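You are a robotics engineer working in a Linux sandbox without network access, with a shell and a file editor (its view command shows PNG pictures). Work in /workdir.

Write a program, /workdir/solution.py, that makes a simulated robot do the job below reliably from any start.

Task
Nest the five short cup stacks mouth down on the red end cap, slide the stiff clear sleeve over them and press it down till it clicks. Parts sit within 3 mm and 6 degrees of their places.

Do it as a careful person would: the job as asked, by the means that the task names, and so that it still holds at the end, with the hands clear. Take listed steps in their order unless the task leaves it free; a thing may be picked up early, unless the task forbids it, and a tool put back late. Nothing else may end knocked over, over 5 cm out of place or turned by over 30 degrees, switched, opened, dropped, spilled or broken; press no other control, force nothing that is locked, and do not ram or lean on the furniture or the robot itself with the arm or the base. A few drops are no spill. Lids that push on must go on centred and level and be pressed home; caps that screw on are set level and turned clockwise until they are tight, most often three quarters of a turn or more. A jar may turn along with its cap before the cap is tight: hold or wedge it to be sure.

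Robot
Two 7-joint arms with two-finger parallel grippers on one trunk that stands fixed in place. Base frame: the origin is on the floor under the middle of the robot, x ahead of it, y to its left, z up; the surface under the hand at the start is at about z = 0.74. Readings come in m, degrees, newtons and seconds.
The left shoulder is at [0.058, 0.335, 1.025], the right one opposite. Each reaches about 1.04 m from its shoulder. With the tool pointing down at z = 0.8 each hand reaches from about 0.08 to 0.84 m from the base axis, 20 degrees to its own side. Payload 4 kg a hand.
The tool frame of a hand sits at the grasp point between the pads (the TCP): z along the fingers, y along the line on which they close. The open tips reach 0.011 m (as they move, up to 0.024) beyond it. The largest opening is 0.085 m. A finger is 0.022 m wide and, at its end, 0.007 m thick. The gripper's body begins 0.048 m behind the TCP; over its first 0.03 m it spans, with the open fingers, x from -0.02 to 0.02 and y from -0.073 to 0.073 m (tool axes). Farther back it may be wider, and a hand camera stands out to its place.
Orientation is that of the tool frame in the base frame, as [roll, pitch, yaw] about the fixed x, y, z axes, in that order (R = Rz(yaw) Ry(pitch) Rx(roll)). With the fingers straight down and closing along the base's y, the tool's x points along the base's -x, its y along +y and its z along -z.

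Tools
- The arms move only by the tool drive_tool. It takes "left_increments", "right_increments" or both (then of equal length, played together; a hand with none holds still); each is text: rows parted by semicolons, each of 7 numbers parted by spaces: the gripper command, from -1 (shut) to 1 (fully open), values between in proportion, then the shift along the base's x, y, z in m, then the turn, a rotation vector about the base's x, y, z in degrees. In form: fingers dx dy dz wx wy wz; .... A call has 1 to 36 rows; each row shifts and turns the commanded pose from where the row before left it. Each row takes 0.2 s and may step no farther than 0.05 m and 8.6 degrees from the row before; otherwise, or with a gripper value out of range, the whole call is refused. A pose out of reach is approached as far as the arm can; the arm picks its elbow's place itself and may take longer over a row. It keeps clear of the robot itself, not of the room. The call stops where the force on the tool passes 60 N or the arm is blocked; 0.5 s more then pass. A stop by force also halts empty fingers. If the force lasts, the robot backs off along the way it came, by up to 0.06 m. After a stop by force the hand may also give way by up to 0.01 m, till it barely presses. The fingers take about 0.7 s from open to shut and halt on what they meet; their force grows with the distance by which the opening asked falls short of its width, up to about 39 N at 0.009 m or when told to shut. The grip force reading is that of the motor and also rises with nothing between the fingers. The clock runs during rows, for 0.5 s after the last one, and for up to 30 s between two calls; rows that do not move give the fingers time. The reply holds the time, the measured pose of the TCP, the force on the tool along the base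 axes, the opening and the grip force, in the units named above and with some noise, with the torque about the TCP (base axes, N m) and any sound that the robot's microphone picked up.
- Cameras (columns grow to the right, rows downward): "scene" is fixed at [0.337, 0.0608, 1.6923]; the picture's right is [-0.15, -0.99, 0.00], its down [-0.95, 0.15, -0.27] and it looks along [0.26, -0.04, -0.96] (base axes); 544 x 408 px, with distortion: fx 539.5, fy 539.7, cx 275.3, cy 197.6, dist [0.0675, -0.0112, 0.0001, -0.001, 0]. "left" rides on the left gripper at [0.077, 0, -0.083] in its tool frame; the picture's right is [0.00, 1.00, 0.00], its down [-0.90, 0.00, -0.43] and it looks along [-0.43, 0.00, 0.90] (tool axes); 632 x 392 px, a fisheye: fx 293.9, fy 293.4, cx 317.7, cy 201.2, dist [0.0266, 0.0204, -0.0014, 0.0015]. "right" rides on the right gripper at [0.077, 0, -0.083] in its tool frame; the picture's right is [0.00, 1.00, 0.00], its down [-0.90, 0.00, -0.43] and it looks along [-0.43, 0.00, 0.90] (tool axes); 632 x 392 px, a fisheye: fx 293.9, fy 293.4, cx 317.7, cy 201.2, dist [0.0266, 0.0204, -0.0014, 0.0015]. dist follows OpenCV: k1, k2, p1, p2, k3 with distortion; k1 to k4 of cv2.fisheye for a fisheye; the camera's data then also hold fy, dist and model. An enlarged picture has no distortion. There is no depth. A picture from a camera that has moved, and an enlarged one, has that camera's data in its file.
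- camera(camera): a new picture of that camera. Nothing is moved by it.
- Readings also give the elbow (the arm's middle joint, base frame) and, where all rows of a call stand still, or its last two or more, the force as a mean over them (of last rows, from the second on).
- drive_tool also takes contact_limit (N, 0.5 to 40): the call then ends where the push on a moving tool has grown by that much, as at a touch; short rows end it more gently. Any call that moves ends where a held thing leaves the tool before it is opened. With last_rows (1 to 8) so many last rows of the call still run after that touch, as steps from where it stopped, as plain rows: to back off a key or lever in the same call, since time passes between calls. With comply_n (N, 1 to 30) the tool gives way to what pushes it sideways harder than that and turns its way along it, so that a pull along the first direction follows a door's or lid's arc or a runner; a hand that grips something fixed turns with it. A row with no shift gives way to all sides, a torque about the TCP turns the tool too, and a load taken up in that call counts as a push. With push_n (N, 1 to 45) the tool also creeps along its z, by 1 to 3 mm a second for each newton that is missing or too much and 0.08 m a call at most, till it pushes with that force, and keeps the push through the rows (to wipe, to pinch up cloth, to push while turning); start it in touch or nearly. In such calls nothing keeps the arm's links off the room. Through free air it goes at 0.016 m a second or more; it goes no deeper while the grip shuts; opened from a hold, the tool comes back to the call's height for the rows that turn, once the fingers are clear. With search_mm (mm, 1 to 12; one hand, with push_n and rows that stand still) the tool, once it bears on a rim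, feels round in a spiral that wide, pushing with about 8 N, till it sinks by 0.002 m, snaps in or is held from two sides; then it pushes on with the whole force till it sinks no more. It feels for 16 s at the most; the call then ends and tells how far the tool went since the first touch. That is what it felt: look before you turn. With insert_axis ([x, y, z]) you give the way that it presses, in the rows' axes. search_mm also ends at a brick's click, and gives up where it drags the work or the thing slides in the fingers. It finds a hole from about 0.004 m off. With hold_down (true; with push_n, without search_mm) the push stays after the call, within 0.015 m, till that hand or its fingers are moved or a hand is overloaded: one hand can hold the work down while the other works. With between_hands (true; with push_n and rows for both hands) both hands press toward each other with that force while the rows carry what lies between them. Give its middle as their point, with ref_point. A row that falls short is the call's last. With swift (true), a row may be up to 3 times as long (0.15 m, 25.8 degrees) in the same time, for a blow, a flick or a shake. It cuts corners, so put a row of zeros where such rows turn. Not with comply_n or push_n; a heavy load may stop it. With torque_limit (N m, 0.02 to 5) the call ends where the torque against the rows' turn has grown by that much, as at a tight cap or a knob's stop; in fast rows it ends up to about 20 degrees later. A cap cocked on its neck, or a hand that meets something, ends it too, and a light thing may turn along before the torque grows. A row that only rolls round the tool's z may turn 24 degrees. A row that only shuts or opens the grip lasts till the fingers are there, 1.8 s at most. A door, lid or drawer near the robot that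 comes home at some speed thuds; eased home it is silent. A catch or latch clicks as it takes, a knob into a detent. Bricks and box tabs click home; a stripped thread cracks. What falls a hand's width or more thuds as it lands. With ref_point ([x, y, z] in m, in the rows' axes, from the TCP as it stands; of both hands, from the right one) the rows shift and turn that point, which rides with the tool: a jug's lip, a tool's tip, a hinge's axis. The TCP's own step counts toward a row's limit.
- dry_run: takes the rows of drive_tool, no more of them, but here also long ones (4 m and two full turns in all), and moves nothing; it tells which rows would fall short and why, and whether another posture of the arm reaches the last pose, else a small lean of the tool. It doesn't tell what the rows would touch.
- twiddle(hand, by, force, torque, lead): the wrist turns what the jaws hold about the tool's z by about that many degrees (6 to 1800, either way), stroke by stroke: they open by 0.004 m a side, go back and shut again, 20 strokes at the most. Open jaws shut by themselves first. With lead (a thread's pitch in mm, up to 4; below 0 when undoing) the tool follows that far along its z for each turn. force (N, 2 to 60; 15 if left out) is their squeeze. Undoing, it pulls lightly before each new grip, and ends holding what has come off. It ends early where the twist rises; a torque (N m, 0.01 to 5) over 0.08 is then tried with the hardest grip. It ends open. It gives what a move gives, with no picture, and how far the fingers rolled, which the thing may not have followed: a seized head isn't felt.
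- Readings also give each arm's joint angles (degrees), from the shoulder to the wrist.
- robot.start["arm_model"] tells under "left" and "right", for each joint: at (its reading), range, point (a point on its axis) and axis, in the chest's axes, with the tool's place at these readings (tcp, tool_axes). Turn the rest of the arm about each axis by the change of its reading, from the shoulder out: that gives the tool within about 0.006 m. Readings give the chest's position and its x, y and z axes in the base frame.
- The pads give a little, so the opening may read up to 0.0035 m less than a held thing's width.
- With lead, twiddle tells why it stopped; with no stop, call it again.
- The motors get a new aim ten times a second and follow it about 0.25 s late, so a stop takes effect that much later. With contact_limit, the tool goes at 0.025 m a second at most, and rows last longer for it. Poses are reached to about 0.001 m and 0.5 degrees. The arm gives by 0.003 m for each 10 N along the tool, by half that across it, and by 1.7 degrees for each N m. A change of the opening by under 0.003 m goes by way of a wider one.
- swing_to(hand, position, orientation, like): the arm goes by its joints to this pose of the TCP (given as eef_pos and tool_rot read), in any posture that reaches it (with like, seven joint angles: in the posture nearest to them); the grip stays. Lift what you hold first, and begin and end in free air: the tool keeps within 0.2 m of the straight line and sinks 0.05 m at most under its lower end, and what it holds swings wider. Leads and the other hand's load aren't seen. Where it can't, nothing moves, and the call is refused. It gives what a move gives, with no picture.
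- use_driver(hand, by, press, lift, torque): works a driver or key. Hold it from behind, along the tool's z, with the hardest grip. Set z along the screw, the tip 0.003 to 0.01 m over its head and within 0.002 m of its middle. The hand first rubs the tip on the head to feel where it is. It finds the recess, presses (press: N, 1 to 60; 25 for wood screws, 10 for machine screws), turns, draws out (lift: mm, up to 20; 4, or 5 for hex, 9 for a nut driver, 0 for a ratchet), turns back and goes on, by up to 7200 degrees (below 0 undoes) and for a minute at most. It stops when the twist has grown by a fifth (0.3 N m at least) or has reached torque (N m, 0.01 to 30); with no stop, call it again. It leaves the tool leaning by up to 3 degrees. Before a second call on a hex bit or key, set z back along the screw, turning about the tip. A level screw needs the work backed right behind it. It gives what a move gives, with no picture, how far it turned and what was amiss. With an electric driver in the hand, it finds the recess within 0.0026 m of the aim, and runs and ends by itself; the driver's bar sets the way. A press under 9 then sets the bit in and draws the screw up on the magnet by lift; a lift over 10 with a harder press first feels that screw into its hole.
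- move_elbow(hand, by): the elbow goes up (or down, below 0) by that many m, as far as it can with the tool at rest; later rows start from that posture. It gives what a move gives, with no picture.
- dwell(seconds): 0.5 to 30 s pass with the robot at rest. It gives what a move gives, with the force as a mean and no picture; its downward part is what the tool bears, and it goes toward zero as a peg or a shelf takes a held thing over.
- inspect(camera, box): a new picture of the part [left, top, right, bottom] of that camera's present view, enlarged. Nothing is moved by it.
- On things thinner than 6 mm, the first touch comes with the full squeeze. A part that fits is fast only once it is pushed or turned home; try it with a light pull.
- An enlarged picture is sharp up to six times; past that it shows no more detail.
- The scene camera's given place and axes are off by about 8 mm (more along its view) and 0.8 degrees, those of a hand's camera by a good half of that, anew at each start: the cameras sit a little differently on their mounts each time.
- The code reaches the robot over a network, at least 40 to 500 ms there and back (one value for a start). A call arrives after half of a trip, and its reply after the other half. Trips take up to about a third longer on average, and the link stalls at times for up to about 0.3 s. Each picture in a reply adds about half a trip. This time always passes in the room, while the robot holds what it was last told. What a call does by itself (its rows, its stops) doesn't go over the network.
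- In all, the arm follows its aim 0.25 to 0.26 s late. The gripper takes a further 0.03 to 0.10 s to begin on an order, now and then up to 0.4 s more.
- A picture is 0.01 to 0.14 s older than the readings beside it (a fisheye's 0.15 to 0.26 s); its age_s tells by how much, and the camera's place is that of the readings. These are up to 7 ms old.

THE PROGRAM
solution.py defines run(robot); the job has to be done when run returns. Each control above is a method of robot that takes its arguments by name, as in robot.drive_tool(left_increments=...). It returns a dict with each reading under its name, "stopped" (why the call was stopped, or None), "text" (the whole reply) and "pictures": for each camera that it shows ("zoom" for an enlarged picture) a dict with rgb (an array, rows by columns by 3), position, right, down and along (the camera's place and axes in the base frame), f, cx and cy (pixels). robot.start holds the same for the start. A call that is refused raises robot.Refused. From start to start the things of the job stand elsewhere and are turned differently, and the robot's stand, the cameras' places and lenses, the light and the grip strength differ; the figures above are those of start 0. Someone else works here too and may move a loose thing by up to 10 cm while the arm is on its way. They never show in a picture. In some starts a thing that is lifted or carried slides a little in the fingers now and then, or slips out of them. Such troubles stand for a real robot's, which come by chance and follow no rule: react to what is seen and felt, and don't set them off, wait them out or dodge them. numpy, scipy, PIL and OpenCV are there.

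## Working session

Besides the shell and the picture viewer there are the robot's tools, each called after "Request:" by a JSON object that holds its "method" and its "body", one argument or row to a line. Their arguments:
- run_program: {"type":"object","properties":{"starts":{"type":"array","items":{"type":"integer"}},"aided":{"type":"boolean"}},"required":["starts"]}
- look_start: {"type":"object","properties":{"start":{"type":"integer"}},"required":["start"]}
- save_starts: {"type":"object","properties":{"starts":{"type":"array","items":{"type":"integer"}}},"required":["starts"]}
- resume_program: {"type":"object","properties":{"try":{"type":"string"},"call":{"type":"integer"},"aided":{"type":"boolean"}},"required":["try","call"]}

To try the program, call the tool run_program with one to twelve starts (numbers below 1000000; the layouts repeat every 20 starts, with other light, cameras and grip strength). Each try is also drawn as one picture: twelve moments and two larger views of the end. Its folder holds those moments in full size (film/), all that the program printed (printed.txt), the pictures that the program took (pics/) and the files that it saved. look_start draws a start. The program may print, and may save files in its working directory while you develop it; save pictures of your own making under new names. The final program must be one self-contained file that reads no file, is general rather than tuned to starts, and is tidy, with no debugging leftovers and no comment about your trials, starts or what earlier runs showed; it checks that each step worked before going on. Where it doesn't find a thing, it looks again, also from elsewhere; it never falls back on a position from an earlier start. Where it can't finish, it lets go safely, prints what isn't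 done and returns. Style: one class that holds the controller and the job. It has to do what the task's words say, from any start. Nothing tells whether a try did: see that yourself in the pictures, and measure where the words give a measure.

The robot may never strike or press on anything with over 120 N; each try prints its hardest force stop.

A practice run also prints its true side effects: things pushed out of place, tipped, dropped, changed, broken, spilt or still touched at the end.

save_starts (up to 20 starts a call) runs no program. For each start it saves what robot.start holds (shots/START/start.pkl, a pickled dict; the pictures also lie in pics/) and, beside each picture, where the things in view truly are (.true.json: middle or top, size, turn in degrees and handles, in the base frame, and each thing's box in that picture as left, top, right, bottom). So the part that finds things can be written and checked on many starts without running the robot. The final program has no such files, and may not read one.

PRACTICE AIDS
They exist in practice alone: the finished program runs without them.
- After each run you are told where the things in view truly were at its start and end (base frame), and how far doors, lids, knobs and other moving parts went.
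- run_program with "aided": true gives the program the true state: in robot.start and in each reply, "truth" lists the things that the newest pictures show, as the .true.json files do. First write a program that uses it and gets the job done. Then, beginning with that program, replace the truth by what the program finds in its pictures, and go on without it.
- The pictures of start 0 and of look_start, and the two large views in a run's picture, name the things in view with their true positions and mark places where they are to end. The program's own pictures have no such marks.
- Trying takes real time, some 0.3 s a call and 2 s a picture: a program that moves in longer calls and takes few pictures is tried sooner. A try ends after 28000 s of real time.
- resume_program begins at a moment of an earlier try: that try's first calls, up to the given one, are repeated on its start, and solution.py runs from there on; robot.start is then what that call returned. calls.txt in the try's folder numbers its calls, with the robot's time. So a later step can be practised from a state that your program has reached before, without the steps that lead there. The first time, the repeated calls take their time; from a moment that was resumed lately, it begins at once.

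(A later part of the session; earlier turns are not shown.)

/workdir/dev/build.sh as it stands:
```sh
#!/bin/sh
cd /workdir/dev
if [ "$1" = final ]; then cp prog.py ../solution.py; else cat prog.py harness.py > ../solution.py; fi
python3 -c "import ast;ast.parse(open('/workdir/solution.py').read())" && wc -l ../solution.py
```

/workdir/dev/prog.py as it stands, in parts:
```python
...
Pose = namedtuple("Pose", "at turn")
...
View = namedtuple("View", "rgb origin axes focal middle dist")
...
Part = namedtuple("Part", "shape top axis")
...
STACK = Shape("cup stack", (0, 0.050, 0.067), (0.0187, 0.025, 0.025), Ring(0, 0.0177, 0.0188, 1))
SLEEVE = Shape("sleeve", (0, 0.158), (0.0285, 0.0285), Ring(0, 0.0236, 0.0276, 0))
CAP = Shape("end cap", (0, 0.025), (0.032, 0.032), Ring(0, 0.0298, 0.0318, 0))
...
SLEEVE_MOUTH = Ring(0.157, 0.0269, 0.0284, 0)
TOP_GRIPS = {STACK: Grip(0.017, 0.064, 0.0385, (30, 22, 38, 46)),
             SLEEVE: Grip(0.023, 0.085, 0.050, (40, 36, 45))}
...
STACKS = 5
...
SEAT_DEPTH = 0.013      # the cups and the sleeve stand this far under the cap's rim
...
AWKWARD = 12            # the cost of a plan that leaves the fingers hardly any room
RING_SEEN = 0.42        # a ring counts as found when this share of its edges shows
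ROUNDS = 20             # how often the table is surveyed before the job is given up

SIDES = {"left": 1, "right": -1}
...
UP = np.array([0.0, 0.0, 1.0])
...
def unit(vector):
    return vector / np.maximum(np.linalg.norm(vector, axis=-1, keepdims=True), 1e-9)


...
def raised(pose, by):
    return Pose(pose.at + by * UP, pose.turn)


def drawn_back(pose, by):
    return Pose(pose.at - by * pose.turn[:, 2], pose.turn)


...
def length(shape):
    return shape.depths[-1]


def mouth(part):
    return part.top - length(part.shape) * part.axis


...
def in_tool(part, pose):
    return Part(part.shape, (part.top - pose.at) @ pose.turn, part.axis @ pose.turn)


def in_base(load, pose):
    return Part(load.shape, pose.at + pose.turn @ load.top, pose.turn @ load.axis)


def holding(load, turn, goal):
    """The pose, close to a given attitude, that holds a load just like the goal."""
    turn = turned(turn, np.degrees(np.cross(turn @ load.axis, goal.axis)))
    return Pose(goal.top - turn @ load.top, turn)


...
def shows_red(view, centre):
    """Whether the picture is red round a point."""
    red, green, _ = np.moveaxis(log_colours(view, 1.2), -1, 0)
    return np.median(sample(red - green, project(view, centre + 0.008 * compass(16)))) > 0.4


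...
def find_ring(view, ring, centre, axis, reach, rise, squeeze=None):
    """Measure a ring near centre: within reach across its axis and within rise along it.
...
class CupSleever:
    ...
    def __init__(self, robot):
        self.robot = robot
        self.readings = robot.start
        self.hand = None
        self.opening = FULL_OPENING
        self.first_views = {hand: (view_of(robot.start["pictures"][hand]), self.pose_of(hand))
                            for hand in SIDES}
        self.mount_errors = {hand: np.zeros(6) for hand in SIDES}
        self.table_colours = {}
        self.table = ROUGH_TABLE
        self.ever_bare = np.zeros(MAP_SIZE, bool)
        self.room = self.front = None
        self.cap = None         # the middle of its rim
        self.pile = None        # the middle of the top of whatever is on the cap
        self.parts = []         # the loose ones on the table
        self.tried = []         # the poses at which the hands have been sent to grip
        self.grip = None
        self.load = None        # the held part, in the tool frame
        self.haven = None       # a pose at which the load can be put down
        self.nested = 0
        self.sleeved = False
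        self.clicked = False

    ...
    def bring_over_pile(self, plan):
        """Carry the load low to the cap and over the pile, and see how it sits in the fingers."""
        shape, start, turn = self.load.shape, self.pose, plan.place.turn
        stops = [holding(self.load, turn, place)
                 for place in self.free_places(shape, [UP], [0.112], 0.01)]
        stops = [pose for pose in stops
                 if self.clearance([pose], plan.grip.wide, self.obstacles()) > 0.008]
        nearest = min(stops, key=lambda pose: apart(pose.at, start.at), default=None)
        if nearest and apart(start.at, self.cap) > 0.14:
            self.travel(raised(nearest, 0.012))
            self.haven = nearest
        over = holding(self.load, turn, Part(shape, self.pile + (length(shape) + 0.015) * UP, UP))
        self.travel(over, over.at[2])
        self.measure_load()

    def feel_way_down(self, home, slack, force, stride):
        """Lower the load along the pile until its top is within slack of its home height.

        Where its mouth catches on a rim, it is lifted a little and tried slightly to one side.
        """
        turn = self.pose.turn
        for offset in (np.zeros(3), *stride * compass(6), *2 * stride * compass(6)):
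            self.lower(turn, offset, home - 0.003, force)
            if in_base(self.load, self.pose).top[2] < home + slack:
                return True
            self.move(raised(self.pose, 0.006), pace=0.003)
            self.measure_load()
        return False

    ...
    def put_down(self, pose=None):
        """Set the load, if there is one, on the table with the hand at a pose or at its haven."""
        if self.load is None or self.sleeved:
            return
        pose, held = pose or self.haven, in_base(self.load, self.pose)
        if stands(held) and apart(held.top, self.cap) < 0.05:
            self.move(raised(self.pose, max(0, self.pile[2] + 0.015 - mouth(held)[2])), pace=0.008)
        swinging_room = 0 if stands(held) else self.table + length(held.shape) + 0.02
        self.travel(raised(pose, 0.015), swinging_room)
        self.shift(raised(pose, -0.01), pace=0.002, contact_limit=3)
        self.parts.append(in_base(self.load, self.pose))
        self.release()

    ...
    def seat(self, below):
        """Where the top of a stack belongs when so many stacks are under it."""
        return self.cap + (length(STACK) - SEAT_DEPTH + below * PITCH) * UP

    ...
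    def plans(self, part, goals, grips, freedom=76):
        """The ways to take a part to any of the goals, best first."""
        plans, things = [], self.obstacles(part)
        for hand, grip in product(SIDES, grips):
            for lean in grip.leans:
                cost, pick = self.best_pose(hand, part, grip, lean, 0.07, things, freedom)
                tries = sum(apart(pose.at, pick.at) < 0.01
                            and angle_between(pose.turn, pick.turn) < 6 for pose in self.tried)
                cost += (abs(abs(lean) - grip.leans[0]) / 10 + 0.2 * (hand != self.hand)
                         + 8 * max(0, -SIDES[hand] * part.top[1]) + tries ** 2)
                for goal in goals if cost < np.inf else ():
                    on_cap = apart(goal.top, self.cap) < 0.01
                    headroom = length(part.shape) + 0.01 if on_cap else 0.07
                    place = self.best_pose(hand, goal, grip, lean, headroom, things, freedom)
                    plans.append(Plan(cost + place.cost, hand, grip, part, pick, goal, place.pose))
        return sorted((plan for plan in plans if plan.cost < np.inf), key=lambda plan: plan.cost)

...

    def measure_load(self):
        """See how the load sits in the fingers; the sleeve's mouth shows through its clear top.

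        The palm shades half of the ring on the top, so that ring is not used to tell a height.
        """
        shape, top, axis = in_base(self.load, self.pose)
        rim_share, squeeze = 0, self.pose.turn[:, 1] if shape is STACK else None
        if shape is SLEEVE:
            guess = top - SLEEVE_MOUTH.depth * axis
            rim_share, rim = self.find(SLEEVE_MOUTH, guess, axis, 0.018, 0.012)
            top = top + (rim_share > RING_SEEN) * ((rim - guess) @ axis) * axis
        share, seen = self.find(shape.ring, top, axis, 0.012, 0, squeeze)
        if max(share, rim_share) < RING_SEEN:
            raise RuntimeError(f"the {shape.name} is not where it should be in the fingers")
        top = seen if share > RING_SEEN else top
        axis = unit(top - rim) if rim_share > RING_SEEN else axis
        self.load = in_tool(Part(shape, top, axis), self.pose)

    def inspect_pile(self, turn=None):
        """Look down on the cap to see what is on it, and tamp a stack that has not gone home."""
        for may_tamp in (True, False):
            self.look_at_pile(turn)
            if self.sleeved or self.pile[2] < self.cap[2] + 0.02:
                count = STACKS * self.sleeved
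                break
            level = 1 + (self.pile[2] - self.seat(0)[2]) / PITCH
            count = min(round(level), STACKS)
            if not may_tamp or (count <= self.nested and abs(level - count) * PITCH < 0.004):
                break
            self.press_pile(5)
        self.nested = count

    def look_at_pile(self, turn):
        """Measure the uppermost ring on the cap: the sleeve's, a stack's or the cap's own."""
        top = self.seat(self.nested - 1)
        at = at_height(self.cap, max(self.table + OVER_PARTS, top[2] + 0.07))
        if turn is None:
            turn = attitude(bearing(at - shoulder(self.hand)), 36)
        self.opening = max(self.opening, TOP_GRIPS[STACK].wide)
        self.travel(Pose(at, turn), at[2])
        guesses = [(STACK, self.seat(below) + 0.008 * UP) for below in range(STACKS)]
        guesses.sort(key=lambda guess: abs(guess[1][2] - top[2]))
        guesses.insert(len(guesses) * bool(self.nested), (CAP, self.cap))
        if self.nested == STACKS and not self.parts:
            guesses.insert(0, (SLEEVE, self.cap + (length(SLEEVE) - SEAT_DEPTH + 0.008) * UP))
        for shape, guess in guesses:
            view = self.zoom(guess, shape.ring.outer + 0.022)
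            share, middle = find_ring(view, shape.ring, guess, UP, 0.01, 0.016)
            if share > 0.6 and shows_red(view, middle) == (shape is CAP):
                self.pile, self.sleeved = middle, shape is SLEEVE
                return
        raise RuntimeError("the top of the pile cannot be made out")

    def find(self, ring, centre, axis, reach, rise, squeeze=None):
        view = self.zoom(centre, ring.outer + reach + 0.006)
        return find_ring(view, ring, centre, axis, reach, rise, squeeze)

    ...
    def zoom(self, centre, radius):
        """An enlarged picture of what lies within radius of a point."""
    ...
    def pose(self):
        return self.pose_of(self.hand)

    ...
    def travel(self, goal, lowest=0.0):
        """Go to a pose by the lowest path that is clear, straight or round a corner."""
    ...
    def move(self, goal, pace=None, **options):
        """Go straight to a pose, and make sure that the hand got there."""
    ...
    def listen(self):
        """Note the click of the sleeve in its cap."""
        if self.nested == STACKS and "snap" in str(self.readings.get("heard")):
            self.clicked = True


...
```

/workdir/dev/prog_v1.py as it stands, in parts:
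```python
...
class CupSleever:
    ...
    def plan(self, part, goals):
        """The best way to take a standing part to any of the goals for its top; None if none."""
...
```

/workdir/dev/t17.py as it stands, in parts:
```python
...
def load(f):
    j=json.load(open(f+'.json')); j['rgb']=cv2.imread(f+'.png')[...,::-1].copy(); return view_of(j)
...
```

```bash
cd /workdir/dev; cp prog.py prog_v6.py; python3 - <<'EOF'
s=open('prog.py').read()
def rep(a,b,n=1):
    global s
    assert s.count(a)==n,(a,s.count(a))
    s=s.replace(a,b)
rep('''RING_SEEN = 0.42        # a ring counts as found when this share of its edges shows
''','''RING_SEEN = 0.42        # a ring counts as found when this share of its edges shows
MOUTH_SEEN = 0.7        # more for the sleeve's mouth, which has other circles behind it
''')
rep('''        over = holding(self.load, turn, Part(shape, self.pile + (length(shape) + 0.015) * UP, UP))
        self.travel(over, over.at[2])
''','''        height = length(shape) + plan.grip.depth    # leaves room for it to slide in the fingers
        over = holding(self.load, turn, Part(shape, self.pile + height * UP, UP))
        self.travel(over, over.at[2])
''')
rep('''        """Lower the load along the pile until its top is within slack of its home height.
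''','''        """Lower the load along the pile until it clicks or its top is within slack of home.
''')
rep('''            if in_base(self.load, self.pose).top[2] < home + slack:
''','''            if self.clicked or in_base(self.load, self.pose).top[2] < home + slack:
''')
rep('''            self.move(raised(self.pose, max(0, self.pile[2] + 0.015 - mouth(held)[2])), pace=0.008)
''','''            self.move(raised(self.pose, max(0, self.pile[2] + 0.025 - mouth(held)[2])), pace=0.008)
''')
rep('''headroom = length(part.shape) + 0.01 if on_cap''','''headroom = length(part.shape) + 0.02 if on_cap''')
a=s.index("    def measure_load(self)"); b=s.index("    def inspect_pile(self")
s=s[:a]+'''    def measure_load(self):
        """See how the load sits in the fingers; the sleeve's mouth shows through its clear top.

        The palm shades half of the ring on the top, so that ring is not used to tell a height.
        """
        shape, top, axis = in_base(self.load, self.pose)
        rim, squeeze = None, self.pose.turn[:, 1] if shape is STACK else None
        guess = top - SLEEVE_MOUTH.depth * axis
        if shape is SLEEVE and guess[2] > self.pile[2] - 0.01:
            share, seen = self.find(SLEEVE_MOUTH, guess, axis, 0.018, 0.02)
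            if share > MOUTH_SEEN:
                rim, top = seen, top + (seen - guess) @ axis * axis
        share, seen = self.find(shape.ring, top, axis, 0.012, 0, squeeze)
        if share > RING_SEEN:
            top = seen
        elif rim is None:
            raise RuntimeError(f"the {shape.name} is not where it should be in the fingers")
        self.load = in_tool(Part(shape, top, axis if rim is None else unit(top - rim)), self.pose)

'''+s[b:]
a=s.index("        self.opening = max(self.opening, TOP_GRIPS[STACK].wide)\n"); b=s.index("    def find(self, ring")
s=s[:a]+'''        self.opening = max(self.opening, TOP_GRIPS[STACK].wide)
        guesses = [(STACK, self.seat(below) + 0.008 * UP) for below in range(STACKS)]
        guesses.sort(key=lambda guess: abs(guess[1][2] - top[2]))
        guesses.insert(len(guesses) * bool(self.nested), (CAP, self.cap))
        if self.nested == STACKS and not self.parts:
            guesses.insert(0, (SLEEVE, self.cap + (length(SLEEVE) - SEAT_DEPTH + 0.008) * UP))
        for back, reach in ((0, 0.01), (0.03, 0.018)):
            self.travel(drawn_back(Pose(at, turn), back), at[2])
            for shape, guess in guesses:
                view = self.zoom(guess, shape.ring.outer + reach + 0.012)
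                share, middle = find_ring(view, shape.ring, guess, UP, reach, 0.016)
                if share > 0.6 and shows_red(view, middle) == (shape is CAP):
                    self.pile, self.sleeved = middle, self.clicked or shape is SLEEVE
                    return
        raise RuntimeError("the top of the pile cannot be made out")

'''+s[b:]
rep('''            self.clicked = True
''','''            self.sleeved = self.clicked = True
''')
open('prog.py','w').write(s)
EOF
cat > t18.py <<'EOF'
import glob,pickle,time
from prog import *
np.set_printoptions(precision=1,suppress=True,linewidth=200)
for d in sorted(glob.glob('/workdir/runs/0[12]*/rings.pkl')):
    R=[r for r in pickle.load(open(d,'rb')) if r['name']=='mouth'][:2]
    if not R: continue
    L=pickle.load(open(d.replace('rings','log'),'rb'))
    for r in R:
        o=L[r['n']][2]
        if 'zoom' not in (o.get('pictures') or {}): o=[x[2] for x in L[r['n']-4:r['n']+5] if 'zoom' in (x[2].get('pictures') or {}) and np.allclose(x[2]['pictures']['zoom']['cx'],r['view'][4][0])][-1]
        v=View(cv2.imdecode(o['pictures']['zoom']['rgb'],1),*r['view'][1:])
        out=[]
        for sl in (0,0.012,-0.008):
            t=time.time(); q,m=find_ring(v,SLEEVE_MOUTH,r['centre']+sl*r['axis'],r['axis'],0.018,0.02); out.append(f"{q:.2f} {(m-r['m'])*1e3}")
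        print(d[14:-10],f"{r['q']:.2f}",(r['m']-r['centre'])*1e3,'|',*out,f'{time.time()-t:.1f}s')
EOF
python3 t18.py
```

```text
013_start1 0.91 [-0.2  0.4  0.8] | 0.91 [0. 0. 0.] 0.90 [-0.  0.  0.] 0.91 [0. 0. 0.] 0.3s
013_start9 0.89 [-6.  -2.2  0.9] | 0.89 [0. 0. 0.] 0.88 [ 0. -0.  0.] 0.89 [-0. -0.  0.] 0.2s
014_start200 1.00 [ 0.7  0.  -0.3] | 1.00 [0. 0. 0.] 0.99 [ 0. -0. -0.] 1.00 [-0. -0. -0.] 0.2s
014_start201 0.83 [ -4.3  -4.9 -11.1] | 0.83 [0. 0. 0.] 0.82 [0. 0. 0.] 0.83 [0. 0. 0.] 0.2s
014_start202 0.84 [-1.5  1.9  1. ] | 0.81 [-0.1 -0.1  1. ] 0.81 [-0.1 -0.1  1. ] 0.84 [0. 0. 0.] 0.2s
014_start203 0.84 [0.4 0.1 1.6] | 0.84 [0. 0. 0.] 0.83 [-0. -0.  0.] 0.84 [0. 0. 0.] 0.2s
014_start204 0.97 [-0.9  0.3  2.6] | 0.97 [0. 0. 0.] 0.97 [-0.  0. -0.] 0.97 [-0.  0.  0.] 0.2s
014_start205 0.88 [-1.3 -0.7  2.3] | 0.88 [0. 0. 0.] 0.88 [ 0. -0.  0.] 0.88 [-0.  0. -0.] 0.2s
014_start205 0.94 [-1.   0.5  0.5] | 0.94 [-0. -0. -0.] 0.96 [ 0. -0. -0.] 0.94 [-0. -0. -0.] 0.2s
014_start206 0.81 [-0.5  0.2  0.8] | 0.81 [0. 0. 0.] 0.82 [-0. -0. -0.] 0.81 [0. 0. 0.] 0.2s
014_start207 0.85 [0.2 0.2 1.1] | 0.84 [ 0. -0.  0.] 0.83 [-0.  0.  0.] 0.85 [0. 0. 0.] 0.2s
014_start208 0.85 [-0.4  0.3  1.8] | 0.85 [0. 0. 0.] 0.85 [-0. -0.  0.] 0.85 [0. 0. 0.] 0.2s
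014_start210 0.90 [-0.4  0.   2.1] | 0.88 [-0. -0.  0.] 0.89 [0. 0. 0.] 0.90 [ 0. -0.  0.] 0.2s
014_start211 0.87 [1.  0.4 1.7] | 0.87 [0. 0. 0.] 0.87 [0. 0. 0.] 0.87 [0. 0. 0.] 0.2s
016_start209 0.98 [-0.9  0.4  1.9] | 0.98 [0. 0. 0.] 0.99 [ 0.  0. -0.] 0.98 [-0.  0. -0.] 0.2s
017_start12 0.88 [-6.6  3.1  0.8] | 0.88 [0. 0. 0.] 0.88 [-0.  0.  0.] 0.88 [0. 0. 0.] 0.2s
017_start14 0.90 [-0.4 -0.6  2.2] | 0.90 [-0. -0. -0.] 0.90 [-0. -0. -0.] 0.90 [0. 0. 0.] 0.2s
017_start15 0.79 [-1.1 -0.3  1. ] | 0.81 [-0.1 -0.   1.1] 0.81 [-0. -0.  0.] 0.79 [0. 0. 0.] 0.2s
017_start16 0.87 [ 0.4 -0.9  5.1] | 0.87 [0. 0. 0.] 0.86 [-0.  0. -0.] 0.87 [0. 0. 0.] 0.2s
017_start17 0.80 [0.8 0.1 1.3] | 0.80 [0. 0. 0.] 0.81 [-0. -0. -0.] 0.80 [0. 0. 0.] 0.2s
019_start19 0.82 [-0.2  0.   2.6] | 0.82 [ 0.  0. -0.] 0.82 [-0.  0. -0.] 0.82 [0. 0. 0.] 0.2s
020_start7 0.88 [-0.3 -0.3  1. ] | 0.88 [-0.1 -0.   0.9] 0.87 [-0.1 -0.   0.9] 0.87 [-0.1 -0.   0.9] 0.2s
021_start19 0.76 [-1.3 -0.7  2.7] | 0.76 [-0. -0.  0.] 0.76 [-0.  0. -0.] 0.76 [0. 0. 0.] 0.2s
021_start5 0.44 [ 1.2  4.2 -0.9] | 0.45 [ 1.4 -0.5  7.4] 0.45 [ 1.4 -0.6  7.2] 0.43 [ 1.4 -0.6  7.4] 0.2s
021_start5 0.51 [ 2.7  3.4 13.8] | 0.52 [ 0. -0. -0.] 0.52 [ 0. -0.  0.] 0.51 [ 0. -0. -0.] 0.2s
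023_start5 0.85 [-0.1  0.8  0.8] | 0.88 [-0. -0.  0.] 0.89 [ 0. -0.  0.] 0.85 [0. 0. 0.] 0.2s
```

```bash
cd /workdir/dev; ./build.sh; cat summ.py; df -h /workdir | tail -1; du -sh ../runs
```

```text
1409 ../solution.py
import sys,glob,re
for d in sorted(glob.glob('/workdir/runs/'+sys.argv[1])):
    try: L=open(d+'/trace.txt').read().split('\n')
    except FileNotFoundError: continue
    print('==',d.split('/')[-1],L[-2][:30])
    q={}
    for l in L:
        m=re.search(r'ring (\w+)[ a-z]*?(S?) q=([\d.]+).*<- (\w+) (\w+)',l)
        if m: q.setdefault(m[1][:2]+':'+(m[5] if m[4]=='measure' else m[4])[:9],[]).append(float(m[3]))
    print('   minq',' '.join(f'{k}={min(v):.2f}' for k,v in q.items()))
    print('   home',[re.search(r'above home ([-\d.]+)',l)[1] for l in L if 'above home' in l],'costs',[re.search(r'cost ([\d.]+)',l)[1] for l in L if ' cost ' in l],'meas',sum('measure_load' in l and 'nested' in l for l in L))
    for l in L:
        if re.search(r'EXC|press_pile|make_room|Traceback|no plan|left the tool|DROPPED|cannot|\] drag|tipped|SEEN .*TRUE .',l): print('  ',l[:230])
/dev/vda        252G  9.2G   72G  12% /
5.9G	../runs
```

Request:
{"method": "run_program", "body": {
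  "starts": [320,324,325,326,327,328,329,330,331,332,333,334],
  "aided": true
}}

```text
start 320: the program ran to its end; ended at 395 s after 242 calls; force stops 0; side effects: none; picture: runs/025_start320/film.png
truly, at the start (base frame, m): five-cup stack middle [0.602, 0.177, 0.773], turned 136.0 degrees; five-cup stack middle [0.647, 0.308, 0.773], turned -174.0 degrees; five-cup stack middle [0.711, 0.078, 0.773], turned 66.0 degrees; five-cup stack middle [0.76, 0.278, 0.773], turned -32.0 degrees; five-cup stack middle [0.576, 0.086, 0.773], turned 95.0 degrees; stiff clear sleeve middle [0.574, -0.223, 0.819], turned 109.0 degrees; red sleeve end cap middle [0.67, -0.015, 0.756], turned -90.0 degrees; red scrap tray middle [0.385, 0.49, 0.751], turned -90.0 degrees; sleeving leaflet middle [0.868, -0.027, 0.873], turned -91.0 degrees; brass cone nut middle [0.385, 0.61, 0.861], turned -90.0 degrees; nylon pilot cone middle [0.385, 0.61, 0.835], turned -90.0 degrees; new curling die middle [0.385, 0.61, 0.81], turned -90.0 degrees
truly, at the end (base frame, m): five-cup stack middle [0.671, -0.014, 0.827], turned 125.0 degrees; five-cup stack middle [0.671, -0.014, 0.869], turned 155.0 degrees; five-cup stack middle [0.67, -0.015, 0.785], turned 42.0 degrees; five-cup stack middle [0.671, -0.014, 0.848], turned -62.0 degrees; five-cup stack middle [0.67, -0.014, 0.806], turned 65.0 degrees; stiff clear sleeve middle [0.67, -0.015, 0.831], turned 125.0 degrees; red scrap tray middle [0.385, 0.49, 0.751], turned -90.0 degrees; red hose plug middle [0.415, -0.562, 0.748], turned -180.0 degrees; blue hose plug middle [0.495, -0.557, 0.748], turned -180.0 degrees; yellow hose plug middle [0.335, -0.552, 0.748], turned -180.0 degrees; curling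 punch leaflet middle [0.653, 0.65, 0.873], turned -90.0 degrees; worn curling die middle [0.385, 0.715, 0.748], turned -78.0 degrees
Setback: a cup stack is no longer where it was.
Done: the stacks are nested on the cap and the sleeve has clicked home.

start 324: the program ran to its end; ended at 426 s after 276 calls; force stops 0; side effects: none; picture: runs/025_start324/film.png
truly, at the start (base frame, m): five-cup stack middle [0.522, 0.044, 0.773], turned 144.0 degrees; five-cup stack middle [0.554, 0.175, 0.773], turned -18.0 degrees; five-cup stack middle [0.64, 0.026, 0.773], turned -43.0 degrees; five-cup stack middle [0.85, 0.119, 0.773], turned -133.0 degrees; five-cup stack middle [0.581, -0.074, 0.773], turned 151.0 degrees; stiff clear sleeve middle [0.546, -0.235, 0.819], turned -168.0 degrees; red scrap tray middle [0.385, 0.39, 0.751], turned -90.0 degrees; brass cone nut middle [0.385, 0.51, 0.861], turned -90.0 degrees; nylon pilot cone middle [0.385, 0.51, 0.835], turned -90.0 degrees; new curling die middle [0.385, 0.51, 0.81], turned -90.0 degrees; curling punch leaflet middle [0.654, 0.55, 0.873], turned -90.0 degrees; red sleeve end cap middle [0.67, -0.115, 0.756], turned -90.0 degrees
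truly, at the end (base frame, m): five-cup stack middle [0.671, -0.115, 0.827], turned 140.0 degrees; five-cup stack middle [0.671, -0.115, 0.869], turned -56.0 degrees; five-cup stack middle [0.671, -0.115, 0.806], turned -61.0 degrees; five-cup stack middle [0.671, -0.115, 0.848], turned -153.0 degrees; five-cup stack middle [0.671, -0.114, 0.785], turned 142.0 degrees; stiff clear sleeve middle [0.67, -0.115, 0.831], turned -159.0 degrees; brass cone nut middle [0.385, 0.51, 0.861], turned -90.0 degrees; nylon pilot cone middle [0.385, 0.51, 0.835], turned -90.0 degrees; new curling die middle [0.385, 0.51, 0.81], turned -90.0 degrees; red scrap tray middle [0.385, 0.39, 0.751], turned -90.0 degrees; curling punch leaflet middle [0.654, 0.55, 0.873], turned -90.0 degrees; worn curling die middle [0.385, 0.615, 0.748], turned -78.0 degrees; red hose plug middle [0.415, -0.662, 0.748], turned -180.0 degrees; blue hose plug middle [0.495, -0.657, 0.748], turned -180.0 degrees; yellow hose plug middle [0.335, -0.652, 0.748], turned -180.0 degrees
Setback: the cup stack slipped out of the fingers.
Setback: the cup stack slipped out of the fingers.
Done: the stacks are nested on the cap and the sleeve has clicked home.

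start 325: the program ran to its end; ended at 343 s after 222 calls; force stops 0; side effects: none; picture: runs/025_start325/film.png
truly, at the start (base frame, m): five-cup stack middle [0.545, 0.121, 0.773], turned -4.0 degrees; five-cup stack middle [0.657, 0.187, 0.773], turned -139.0 degrees; five-cup stack middle [0.554, -0.035, 0.773], turned 30.0 degrees; five-cup stack middle [0.653, 0.088, 0.773], turned -167.0 degrees; five-cup stack middle [0.552, -0.296, 0.773], turned 141.0 degrees; stiff clear sleeve middle [0.669, -0.219, 0.819], turned 50.0 degrees; red sleeve end cap middle [0.67, -0.065, 0.756], turned -90.0 degrees; red scrap tray middle [0.385, 0.44, 0.751], turned -90.0 degrees; brass cone nut middle [0.385, 0.56, 0.861], turned -90.0 degrees; nylon pilot cone middle [0.385, 0.56, 0.835], turned -90.0 degrees
truly, at the end (base frame, m): five-cup stack middle [0.67, -0.065, 0.827], turned -16.0 degrees; five-cup stack middle [0.67, -0.065, 0.848], turned -161.0 degrees; five-cup stack middle [0.67, -0.065, 0.785], turned 22.0 degrees; five-cup stack middle [0.67, -0.065, 0.806], turned 180.0 degrees; five-cup stack middle [0.671, -0.065, 0.869], turned 162.0 degrees; stiff clear sleeve middle [0.67, -0.065, 0.831], turned 62.0 degrees; red scrap tray middle [0.385, 0.44, 0.751], turned -90.0 degrees; red hose plug middle [0.415, -0.612, 0.748], turned -180.0 degrees; curling punch leaflet middle [0.653, 0.6, 0.873], turned -90.0 degrees; blue hose plug middle [0.495, -0.607, 0.748], turned -180.0 degrees; yellow hose plug middle [0.335, -0.602, 0.748], turned -180.0 degrees
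Done: the stacks are nested on the cap and the sleeve has clicked home.

start 326: the program ran to its end; ended at 384 s after 229 calls; force stops 0; side effects: none; picture: runs/025_start326/film.png
truly, at the start (base frame, m): five-cup stack middle [0.539, 0.101, 0.773], turned -140.0 degrees; five-cup stack middle [0.666, 0.089, 0.773], turned -79.0 degrees; five-cup stack middle [0.666, -0.003, 0.773], turned 163.0 degrees; five-cup stack middle [0.705, 0.195, 0.773], turned 107.0 degrees; five-cup stack middle [0.533, -0.237, 0.773], turned -146.0 degrees; stiff clear sleeve middle [0.626, -0.252, 0.819], turned -123.0 degrees; red sleeve end cap middle [0.67, -0.115, 0.756], turned -90.0 degrees; red scrap tray middle [0.385, 0.39, 0.751], turned -90.0 degrees
truly, at the end (base frame, m): five-cup stack middle [0.67, -0.114, 0.848], turned -148.0 degrees; five-cup stack middle [0.67, -0.114, 0.827], turned -80.0 degrees; five-cup stack middle [0.669, -0.114, 0.785], turned 157.0 degrees; five-cup stack middle [0.67, -0.114, 0.869], turned 85.0 degrees; five-cup stack middle [0.669, -0.114, 0.806], turned -134.0 degrees; stiff clear sleeve middle [0.67, -0.114, 0.831], turned -111.0 degrees; red scrap tray middle [0.385, 0.39, 0.751], turned -90.0 degrees; curling punch leaflet middle [0.653, 0.55, 0.873], turned -90.0 degrees; red hose plug middle [0.415, -0.662, 0.748], turned -180.0 degrees; blue hose plug middle [0.495, -0.657, 0.748], turned -180.0 degrees; yellow hose plug middle [0.335, -0.652, 0.748], turned -180.0 degrees
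Done: the stacks are nested on the cap and the sleeve has clicked home.

start 327: the program ran to its end; ended at 595 s after 345 calls; force stops 0; side effects: none; picture: runs/025_start327/film.png
truly, at the start (base frame, m): five-cup stack middle [0.539, 0.208, 0.773], turned 76.0 degrees; five-cup stack middle [0.696, 0.346, 0.773], turned 75.0 degrees; five-cup stack middle [0.639, 0.144, 0.773], turned -81.0 degrees; five-cup stack middle [0.717, 0.249, 0.773], turned 96.0 degrees; five-cup stack middle [0.556, -0.211, 0.773], turned -87.0 degrees; stiff clear sleeve middle [0.672, -0.186, 0.819], turned -79.0 degrees; red sleeve end cap middle [0.67, 0.035, 0.756], turned -90.0 degrees; red scrap tray middle [0.385, 0.54, 0.751], turned -90.0 degrees; sleeving leaflet middle [0.874, 0.035, 0.873], turned -90.0 degrees; nylon pilot cone middle [0.385, 0.66, 0.835], turned -90.0 degrees; new curling die middle [0.385, 0.66, 0.81], turned -90.0 degrees
truly, at the end (base frame, m): five-cup stack middle [0.668, 0.035, 0.806], turned 70.0 degrees; five-cup stack middle [0.669, 0.035, 0.869], turned 46.0 degrees; five-cup stack middle [0.669, 0.035, 0.785], turned -88.0 degrees; five-cup stack middle [0.668, 0.035, 0.827], turned -59.0 degrees; five-cup stack middle [0.669, 0.035, 0.848], turned -52.0 degrees; stiff clear sleeve middle [0.67, 0.035, 0.831], turned -63.0 degrees; red hose plug middle [0.415, -0.512, 0.748], turned -180.0 degrees; blue hose plug middle [0.495, -0.507, 0.748], turned -180.0 degrees; red scrap tray middle [0.385, 0.54, 0.751], turned -90.0 degrees; yellow hose plug middle [0.335, -0.502, 0.748], turned -180.0 degrees; curling punch leaflet middle [0.653, 0.7, 0.873], turned -90.0 degrees; worn curling die middle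 [0.385, 0.765, 0.748], turned -78.0 degrees
Setback: a cup stack is no longer where it was.
Setback: the cup stack slipped out of the fingers.
Setback: the cup stack slipped out of the fingers.
Done: the stacks are nested on the cap and the sleeve has clicked home.

start 328: the program ran to its end; ended at 421 s after 247 calls; force stops 0; side effects: none; picture: runs/025_start328/film.png
truly, at the start (base frame, m): five-cup stack middle [0.569, 0.146, 0.773], turned 41.0 degrees; five-cup stack middle [0.674, 0.244, 0.773], turned -174.0 degrees; five-cup stack middle [0.671, 0.089, 0.773], turned 142.0 degrees; five-cup stack middle [0.768, 0.212, 0.773], turned 45.0 degrees; five-cup stack middle [0.586, -0.055, 0.773], turned -10.0 degrees; stiff clear sleeve middle [0.609, -0.136, 0.819], turned 173.0 degrees; red scrap tray middle [0.435, 0.44, 0.751], turned -90.0 degrees; brass cone nut middle [0.435, 0.56, 0.861], turned -90.0 degrees; nylon pilot cone middle [0.435, 0.56, 0.835], turned -90.0 degrees; red sleeve end cap middle [0.72, -0.065, 0.756], turned -90.0 degrees; new curling die middle [0.435, 0.56, 0.81], turned -90.0 degrees; sleeving leaflet middle [0.889, -0.11, 0.873], turned -91.0 degrees
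truly, at the end (base frame, m): five-cup stack middle [0.719, -0.065, 0.827], turned 31.0 degrees; five-cup stack middle [0.719, -0.065, 0.869], turned 136.0 degrees; five-cup stack middle [0.719, -0.065, 0.806], turned 135.0 degrees; five-cup stack middle [0.719, -0.065, 0.848], turned 23.0 degrees; five-cup stack middle [0.72, -0.065, 0.785], turned -7.0 degrees; stiff clear sleeve middle [0.72, -0.065, 0.831], turned 175.0 degrees; nylon pilot cone middle [0.435, 0.56, 0.835], turned -90.0 degrees; new curling die middle [0.435, 0.56, 0.81], turned -90.0 degrees; red scrap tray middle [0.435, 0.44, 0.751], turned -90.0 degrees; yellow hose plug middle [0.385, -0.602, 0.748], turned -180.0 degrees; red hose plug middle [0.465, -0.612, 0.748], turned -180.0 degrees; blue hose plug middle [0.545, -0.607, 0.748], turned -180.0 degrees; worn curling die middle [0.435, 0.665, 0.748], turned -78.0 degrees; curling punch leaflet middle [0.703, 0.6, 0.873], turned -90.0 degrees
Setback: a cup stack is no longer where it was.
Done: the stacks are nested on the cap and the sleeve has clicked home.

start 329: the program ran to its end; ended at 393 s after 226 calls; force stops 0; side effects: none; picture: runs/025_start329/film.png
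truly, at the start (base frame, m): five-cup stack middle [0.565, -0.002, 0.773], turned -173.0 degrees; five-cup stack middle [0.524, 0.11, 0.773], turned -136.0 degrees; five-cup stack middle [0.635, 0.071, 0.773], turned 6.0 degrees; five-cup stack middle [0.58, 0.227, 0.773], turned -92.0 degrees; five-cup stack middle [0.53, -0.094, 0.773], turned -54.0 degrees; stiff clear sleeve middle [0.652, -0.223, 0.819], turned -127.0 degrees; red sleeve end cap middle [0.67, -0.065, 0.756], turned -90.0 degrees; red scrap tray middle [0.385, 0.44, 0.751], turned -90.0 degrees; brass cone nut middle [0.385, 0.56, 0.861], turned -90.0 degrees; blue hose plug middle [0.495, -0.607, 0.748], turned -180.0 degrees; nylon pilot cone middle [0.385, 0.56, 0.835], turned -90.0 degrees
truly, at the end (base frame, m): five-cup stack middle [0.67, -0.064, 0.785], turned 177.0 degrees; five-cup stack middle [0.67, -0.064, 0.848], turned -149.0 degrees; five-cup stack middle [0.67, -0.064, 0.806], turned 2.0 degrees; five-cup stack middle [0.67, -0.064, 0.869], turned -112.0 degrees; five-cup stack middle [0.67, -0.064, 0.827], turned -51.0 degrees; stiff clear sleeve middle [0.67, -0.064, 0.831], turned -114.0 degrees; new curling die middle [0.385, 0.56, 0.81], turned -90.0 degrees; red scrap tray middle [0.385, 0.44, 0.751], turned -90.0 degrees; curling punch leaflet middle [0.653, 0.6, 0.873], turned -90.0 degrees; red hose plug middle [0.415, -0.612, 0.748], turned -180.0 degrees; blue hose plug middle [0.495, -0.607, 0.748], turned -180.0 degrees; yellow hose plug middle [0.335, -0.602, 0.748], turned -180.0 degrees; worn curling die middle [0.385, 0.665, 0.748], turned -78.0 degrees
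Done: the stacks are nested on the cap and the sleeve has clicked home.

start 330: the program ran to its end; ended at 406 s after 212 calls; force stops 0; side effects: none; picture: runs/025_start330/film.png
truly, at the start (base frame, m): five-cup stack middle [0.546, 0.119, 0.773], turned -173.0 degrees; five-cup stack middle [0.545, 0.241, 0.773], turned -32.0 degrees; five-cup stack middle [0.666, 0.164, 0.773], turned 165.0 degrees; five-cup stack middle [0.631, 0.237, 0.773], turned -93.0 degrees; five-cup stack middle [0.58, 0.026, 0.773], turned 22.0 degrees; stiff clear sleeve middle [0.614, -0.104, 0.819], turned -94.0 degrees; red scrap tray middle [0.385, 0.54, 0.751], turned -90.0 degrees; red sleeve end cap middle [0.67, 0.035, 0.756], turned -90.0 degrees; brass cone nut middle [0.385, 0.66, 0.861], turned -90.0 degrees; nylon pilot cone middle [0.385, 0.66, 0.835], turned -90.0 degrees; new curling die middle [0.385, 0.66, 0.81], turned -90.0 degrees
truly, at the end (base frame, m): five-cup stack middle [0.67, 0.034, 0.827], turned -169.0 degrees; five-cup stack middle [0.67, 0.035, 0.869], turned -48.0 degrees; five-cup stack middle [0.67, 0.034, 0.806], turned -176.0 degrees; five-cup stack middle [0.67, 0.035, 0.848], turned -101.0 degrees; five-cup stack middle [0.67, 0.034, 0.785], turned 26.0 degrees; stiff clear sleeve middle [0.67, 0.035, 0.831], turned -85.0 degrees; red hose plug middle [0.415, -0.512, 0.748], turned -180.0 degrees; blue hose plug middle [0.495, -0.507, 0.748], turned -180.0 degrees; red scrap tray middle [0.385, 0.54, 0.751], turned -90.0 degrees; yellow hose plug middle [0.335, -0.502, 0.748], turned -180.0 degrees; curling punch leaflet middle [0.654, 0.7, 0.873], turned -90.0 degrees
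Done: the stacks are nested on the cap and the sleeve has clicked home.

start 331: the program ran to its end; ended at 498 s after 302 calls; force stops 0; side effects: none; picture: runs/025_start331/film.png
truly, at the start (base frame, m): five-cup stack middle [0.46, 0.152, 0.773], turned -101.0 degrees; five-cup stack middle [0.535, 0.283, 0.773], turned 116.0 degrees; five-cup stack middle [0.689, 0.266, 0.773], turned -3.0 degrees; five-cup stack middle [0.766, 0.382, 0.773], turned 26.0 degrees; five-cup stack middle [0.553, -0.076, 0.773], turned 113.0 degrees; stiff clear sleeve middle [0.536, 0.064, 0.819], turned 97.0 degrees; sleeving leaflet middle [0.791, -0.024, 0.873], turned -91.0 degrees; red sleeve end cap middle [0.62, 0.085, 0.756], turned -90.0 degrees; blue hose plug middle [0.445, -0.457, 0.748], turned -180.0 degrees; red scrap tray middle [0.335, 0.59, 0.751], turned -90.0 degrees; brass cone nut middle [0.335, 0.71, 0.861], turned -90.0 degrees; red hose plug middle [0.365, -0.462, 0.748], turned -180.0 degrees; nylon pilot cone middle [0.335, 0.71, 0.835], turned -90.0 degrees
truly, at the end (base frame, m): five-cup stack middle [0.62, 0.085, 0.785], turned -175.0 degrees; five-cup stack middle [0.619, 0.085, 0.848], turned 127.0 degrees; five-cup stack middle [0.62, 0.085, 0.827], turned -99.0 degrees; five-cup stack middle [0.619, 0.085, 0.869], turned 30.0 degrees; five-cup stack middle [0.62, 0.085, 0.806], turned 13.0 degrees; stiff clear sleeve middle [0.62, 0.085, 0.831], turned 103.0 degrees; blue hose plug middle [0.445, -0.457, 0.748], turned -180.0 degrees; red hose plug middle [0.365, -0.462, 0.748], turned -180.0 degrees; yellow hose plug middle [0.285, -0.452, 0.748], turned -180.0 degrees; red scrap tray middle [0.335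, 0.59, 0.751], turned -90.0 degrees; curling punch leaflet middle [0.604, 0.75, 0.873], turned -90.0 degrees
Setback: the cup stack slipped out of the fingers.
Setback: a cup stack is no longer where it was.
Done: the stacks are nested on the cap and the sleeve has clicked home.

start 332: the program ran to its end; ended at 552 s after 317 calls; force stops 0; side effects: none; picture: runs/025_start332/film.png
truly, at the start (base frame, m): five-cup stack middle [0.569, 0.139, 0.773], turned 156.0 degrees; five-cup stack middle [0.634, 0.315, 0.773], turned 15.0 degrees; five-cup stack middle [0.709, 0.123, 0.773], turned 62.0 degrees; five-cup stack middle [0.718, 0.307, 0.773], turned -120.0 degrees; five-cup stack middle [0.625, -0.154, 0.773], turned -93.0 degrees; stiff clear sleeve middle [0.726, -0.314, 0.819], turned 18.0 degrees; red sleeve end cap middle [0.72, -0.015, 0.756], turned -90.0 degrees; red scrap tray middle [0.435, 0.49, 0.751], turned -90.0 degrees; sleeving leaflet middle [0.9, -0.009, 0.873], turned -91.0 degrees
truly, at the end (base frame, m): five-cup stack middle [0.72, -0.015, 0.827], turned 149.0 degrees; five-cup stack middle [0.72, -0.014, 0.869], turned -32.0 degrees; five-cup stack middle [0.72, -0.015, 0.785], turned 52.0 degrees; five-cup stack middle [0.72, -0.015, 0.848], turned -174.0 degrees; five-cup stack middle [0.72, -0.015, 0.806], turned -92.0 degrees; stiff clear sleeve middle [0.72, -0.015, 0.831], turned 51.0 degrees; brass cone nut middle [0.435, 0.61, 0.861], turned -90.0 degrees; nylon pilot cone middle [0.435, 0.61, 0.835], turned -90.0 degrees; new curling die middle [0.435, 0.61, 0.81], turned -90.0 degrees; red scrap tray middle [0.435, 0.49, 0.751], turned -90.0 degrees; yellow hose plug middle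 [0.385, -0.552, 0.748], turned -180.0 degrees; red hose plug middle [0.465, -0.562, 0.748], turned -180.0 degrees; blue hose plug middle [0.545, -0.557, 0.748], turned -180.0 degrees; curling punch leaflet middle [0.704, 0.65, 0.873], turned -90.0 degrees; worn curling die middle [0.435, 0.715, 0.748], turned -78.0 degrees
Setback: the cup stack slipped out of the fingers.
Setback: the cup stack slipped out of the fingers.
Setback: the sleeve is not where it should be in the fingers.
Done: the stacks are nested on the cap and the sleeve has clicked home.

start 333: the program ran to its end; ended at 424 s after 220 calls; force stops 0; side effects: none; picture: runs/025_start333/film.png
truly, at the start (base frame, m): five-cup stack middle [0.518, 0.038, 0.773], turned -22.0 degrees; five-cup stack middle [0.654, 0.191, 0.773], turned -160.0 degrees; five-cup stack middle [0.652, 0.023, 0.773], turned 133.0 degrees; five-cup stack middle [0.691, 0.106, 0.773], turned 17.0 degrees; five-cup stack middle [0.583, -0.182, 0.773], turned -56.0 degrees; stiff clear sleeve middle [0.675, -0.349, 0.819], turned 38.0 degrees; red sleeve end cap middle [0.67, -0.115, 0.756], turned -90.0 degrees; blue hose plug middle [0.495, -0.657, 0.748], turned -180.0 degrees; red hose plug middle [0.415, -0.662, 0.748], turned -180.0 degrees; yellow hose plug middle [0.335, -0.652, 0.748], turned -180.0 degrees; sleeving leaflet middle [0.85, -0.104, 0.873], turned -90.0 degrees; red scrap tray middle [0.385, 0.39, 0.751], turned -90.0 degrees
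truly, at the end (base frame, m): five-cup stack middle [0.67, -0.115, 0.827], turned -22.0 degrees; five-cup stack middle [0.67, -0.115, 0.869], turned 175.0 degrees; five-cup stack middle [0.67, -0.115, 0.806], turned 120.0 degrees; five-cup stack middle [0.67, -0.114, 0.848], turned 17.0 degrees; five-cup stack middle [0.67, -0.115, 0.785], turned -53.0 degrees; stiff clear sleeve middle [0.67, -0.114, 0.831], turned 60.0 degrees; red scrap tray middle [0.385, 0.39, 0.751], turned -90.0 degrees; curling punch leaflet middle [0.653, 0.55, 0.873], turned -90.0 degrees; red hose plug middle [0.415, -0.662, 0.748], turned -180.0 degrees; blue hose plug middle [0.495, -0.657, 0.748], turned -180.0 degrees; yellow hose plug middle [0.335, -0.652, 0.748], turned -180.0 degrees
Done: the stacks are nested on the cap and the sleeve has clicked home.

start 334: the program ran to its end; ended at 555 s after 319 calls; force stops 0; side effects: none; picture: runs/025_start334/film.png
truly, at the start (base frame, m): five-cup stack middle [0.544, -0.025, 0.773], turned -8.0 degrees; five-cup stack middle [0.62, 0.139, 0.773], turned -22.0 degrees; five-cup stack middle [0.64, -0.052, 0.773], turned -98.0 degrees; five-cup stack middle [0.743, 0.249, 0.773], turned -6.0 degrees; five-cup stack middle [0.597, -0.159, 0.773], turned 42.0 degrees; stiff clear sleeve middle [0.739, -0.241, 0.819], turned 95.0 degrees; red scrap tray middle [0.435, 0.44, 0.751], turned -90.0 degrees; red sleeve end cap middle [0.72, -0.065, 0.756], turned -90.0 degrees; brass cone nut middle [0.435, 0.56, 0.861], turned -90.0 degrees; nylon pilot cone middle [0.435, 0.56, 0.835], turned -90.0 degrees; red hose plug middle [0.465, -0.612, 0.748], turned -180.0 degrees; yellow hose plug middle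 [0.385, -0.602, 0.748], turned -180.0 degrees; new curling die middle [0.435, 0.56, 0.81], turned -90.0 degrees; blue hose plug middle [0.545, -0.607, 0.748], turned -180.0 degrees
truly, at the end (base frame, m): five-cup stack middle [0.72, -0.065, 0.827], turned -19.0 degrees; five-cup stack middle [0.72, -0.065, 0.848], turned -43.0 degrees; five-cup stack middle [0.72, -0.066, 0.785], turned -84.0 degrees; five-cup stack middle [0.72, -0.065, 0.869], turned -47.0 degrees; five-cup stack middle [0.719, -0.066, 0.806], turned 48.0 degrees; stiff clear sleeve middle [0.72, -0.065, 0.831], turned 109.0 degrees; brass cone nut middle [0.435, 0.56, 0.861], turned -90.0 degrees; nylon pilot cone middle [0.435, 0.56, 0.835], turned -90.0 degrees; new curling die middle [0.435, 0.56, 0.81], turned -90.0 degrees; red scrap tray middle [0.435, 0.44, 0.751], turned -90.0 degrees; yellow hose plug middle [0.385, -0.602, 0.748], turned -180.0 degrees; red hose plug middle [0.465, -0.612, 0.748], turned -180.0 degrees; blue hose plug middle [0.545, -0.607, 0.748], turned -180.0 degrees; worn curling die middle [0.435, 0.665, 0.748], turned -78.0 degrees; curling punch leaflet middle [0.703, 0.6, 0.873], turned -90.0 degrees
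Setback: the cup stack slipped out of the fingers.
Setback: the cup stack slipped out of the fingers.
Done: the stacks are nested on the cap and the sleeve has clicked home.
```

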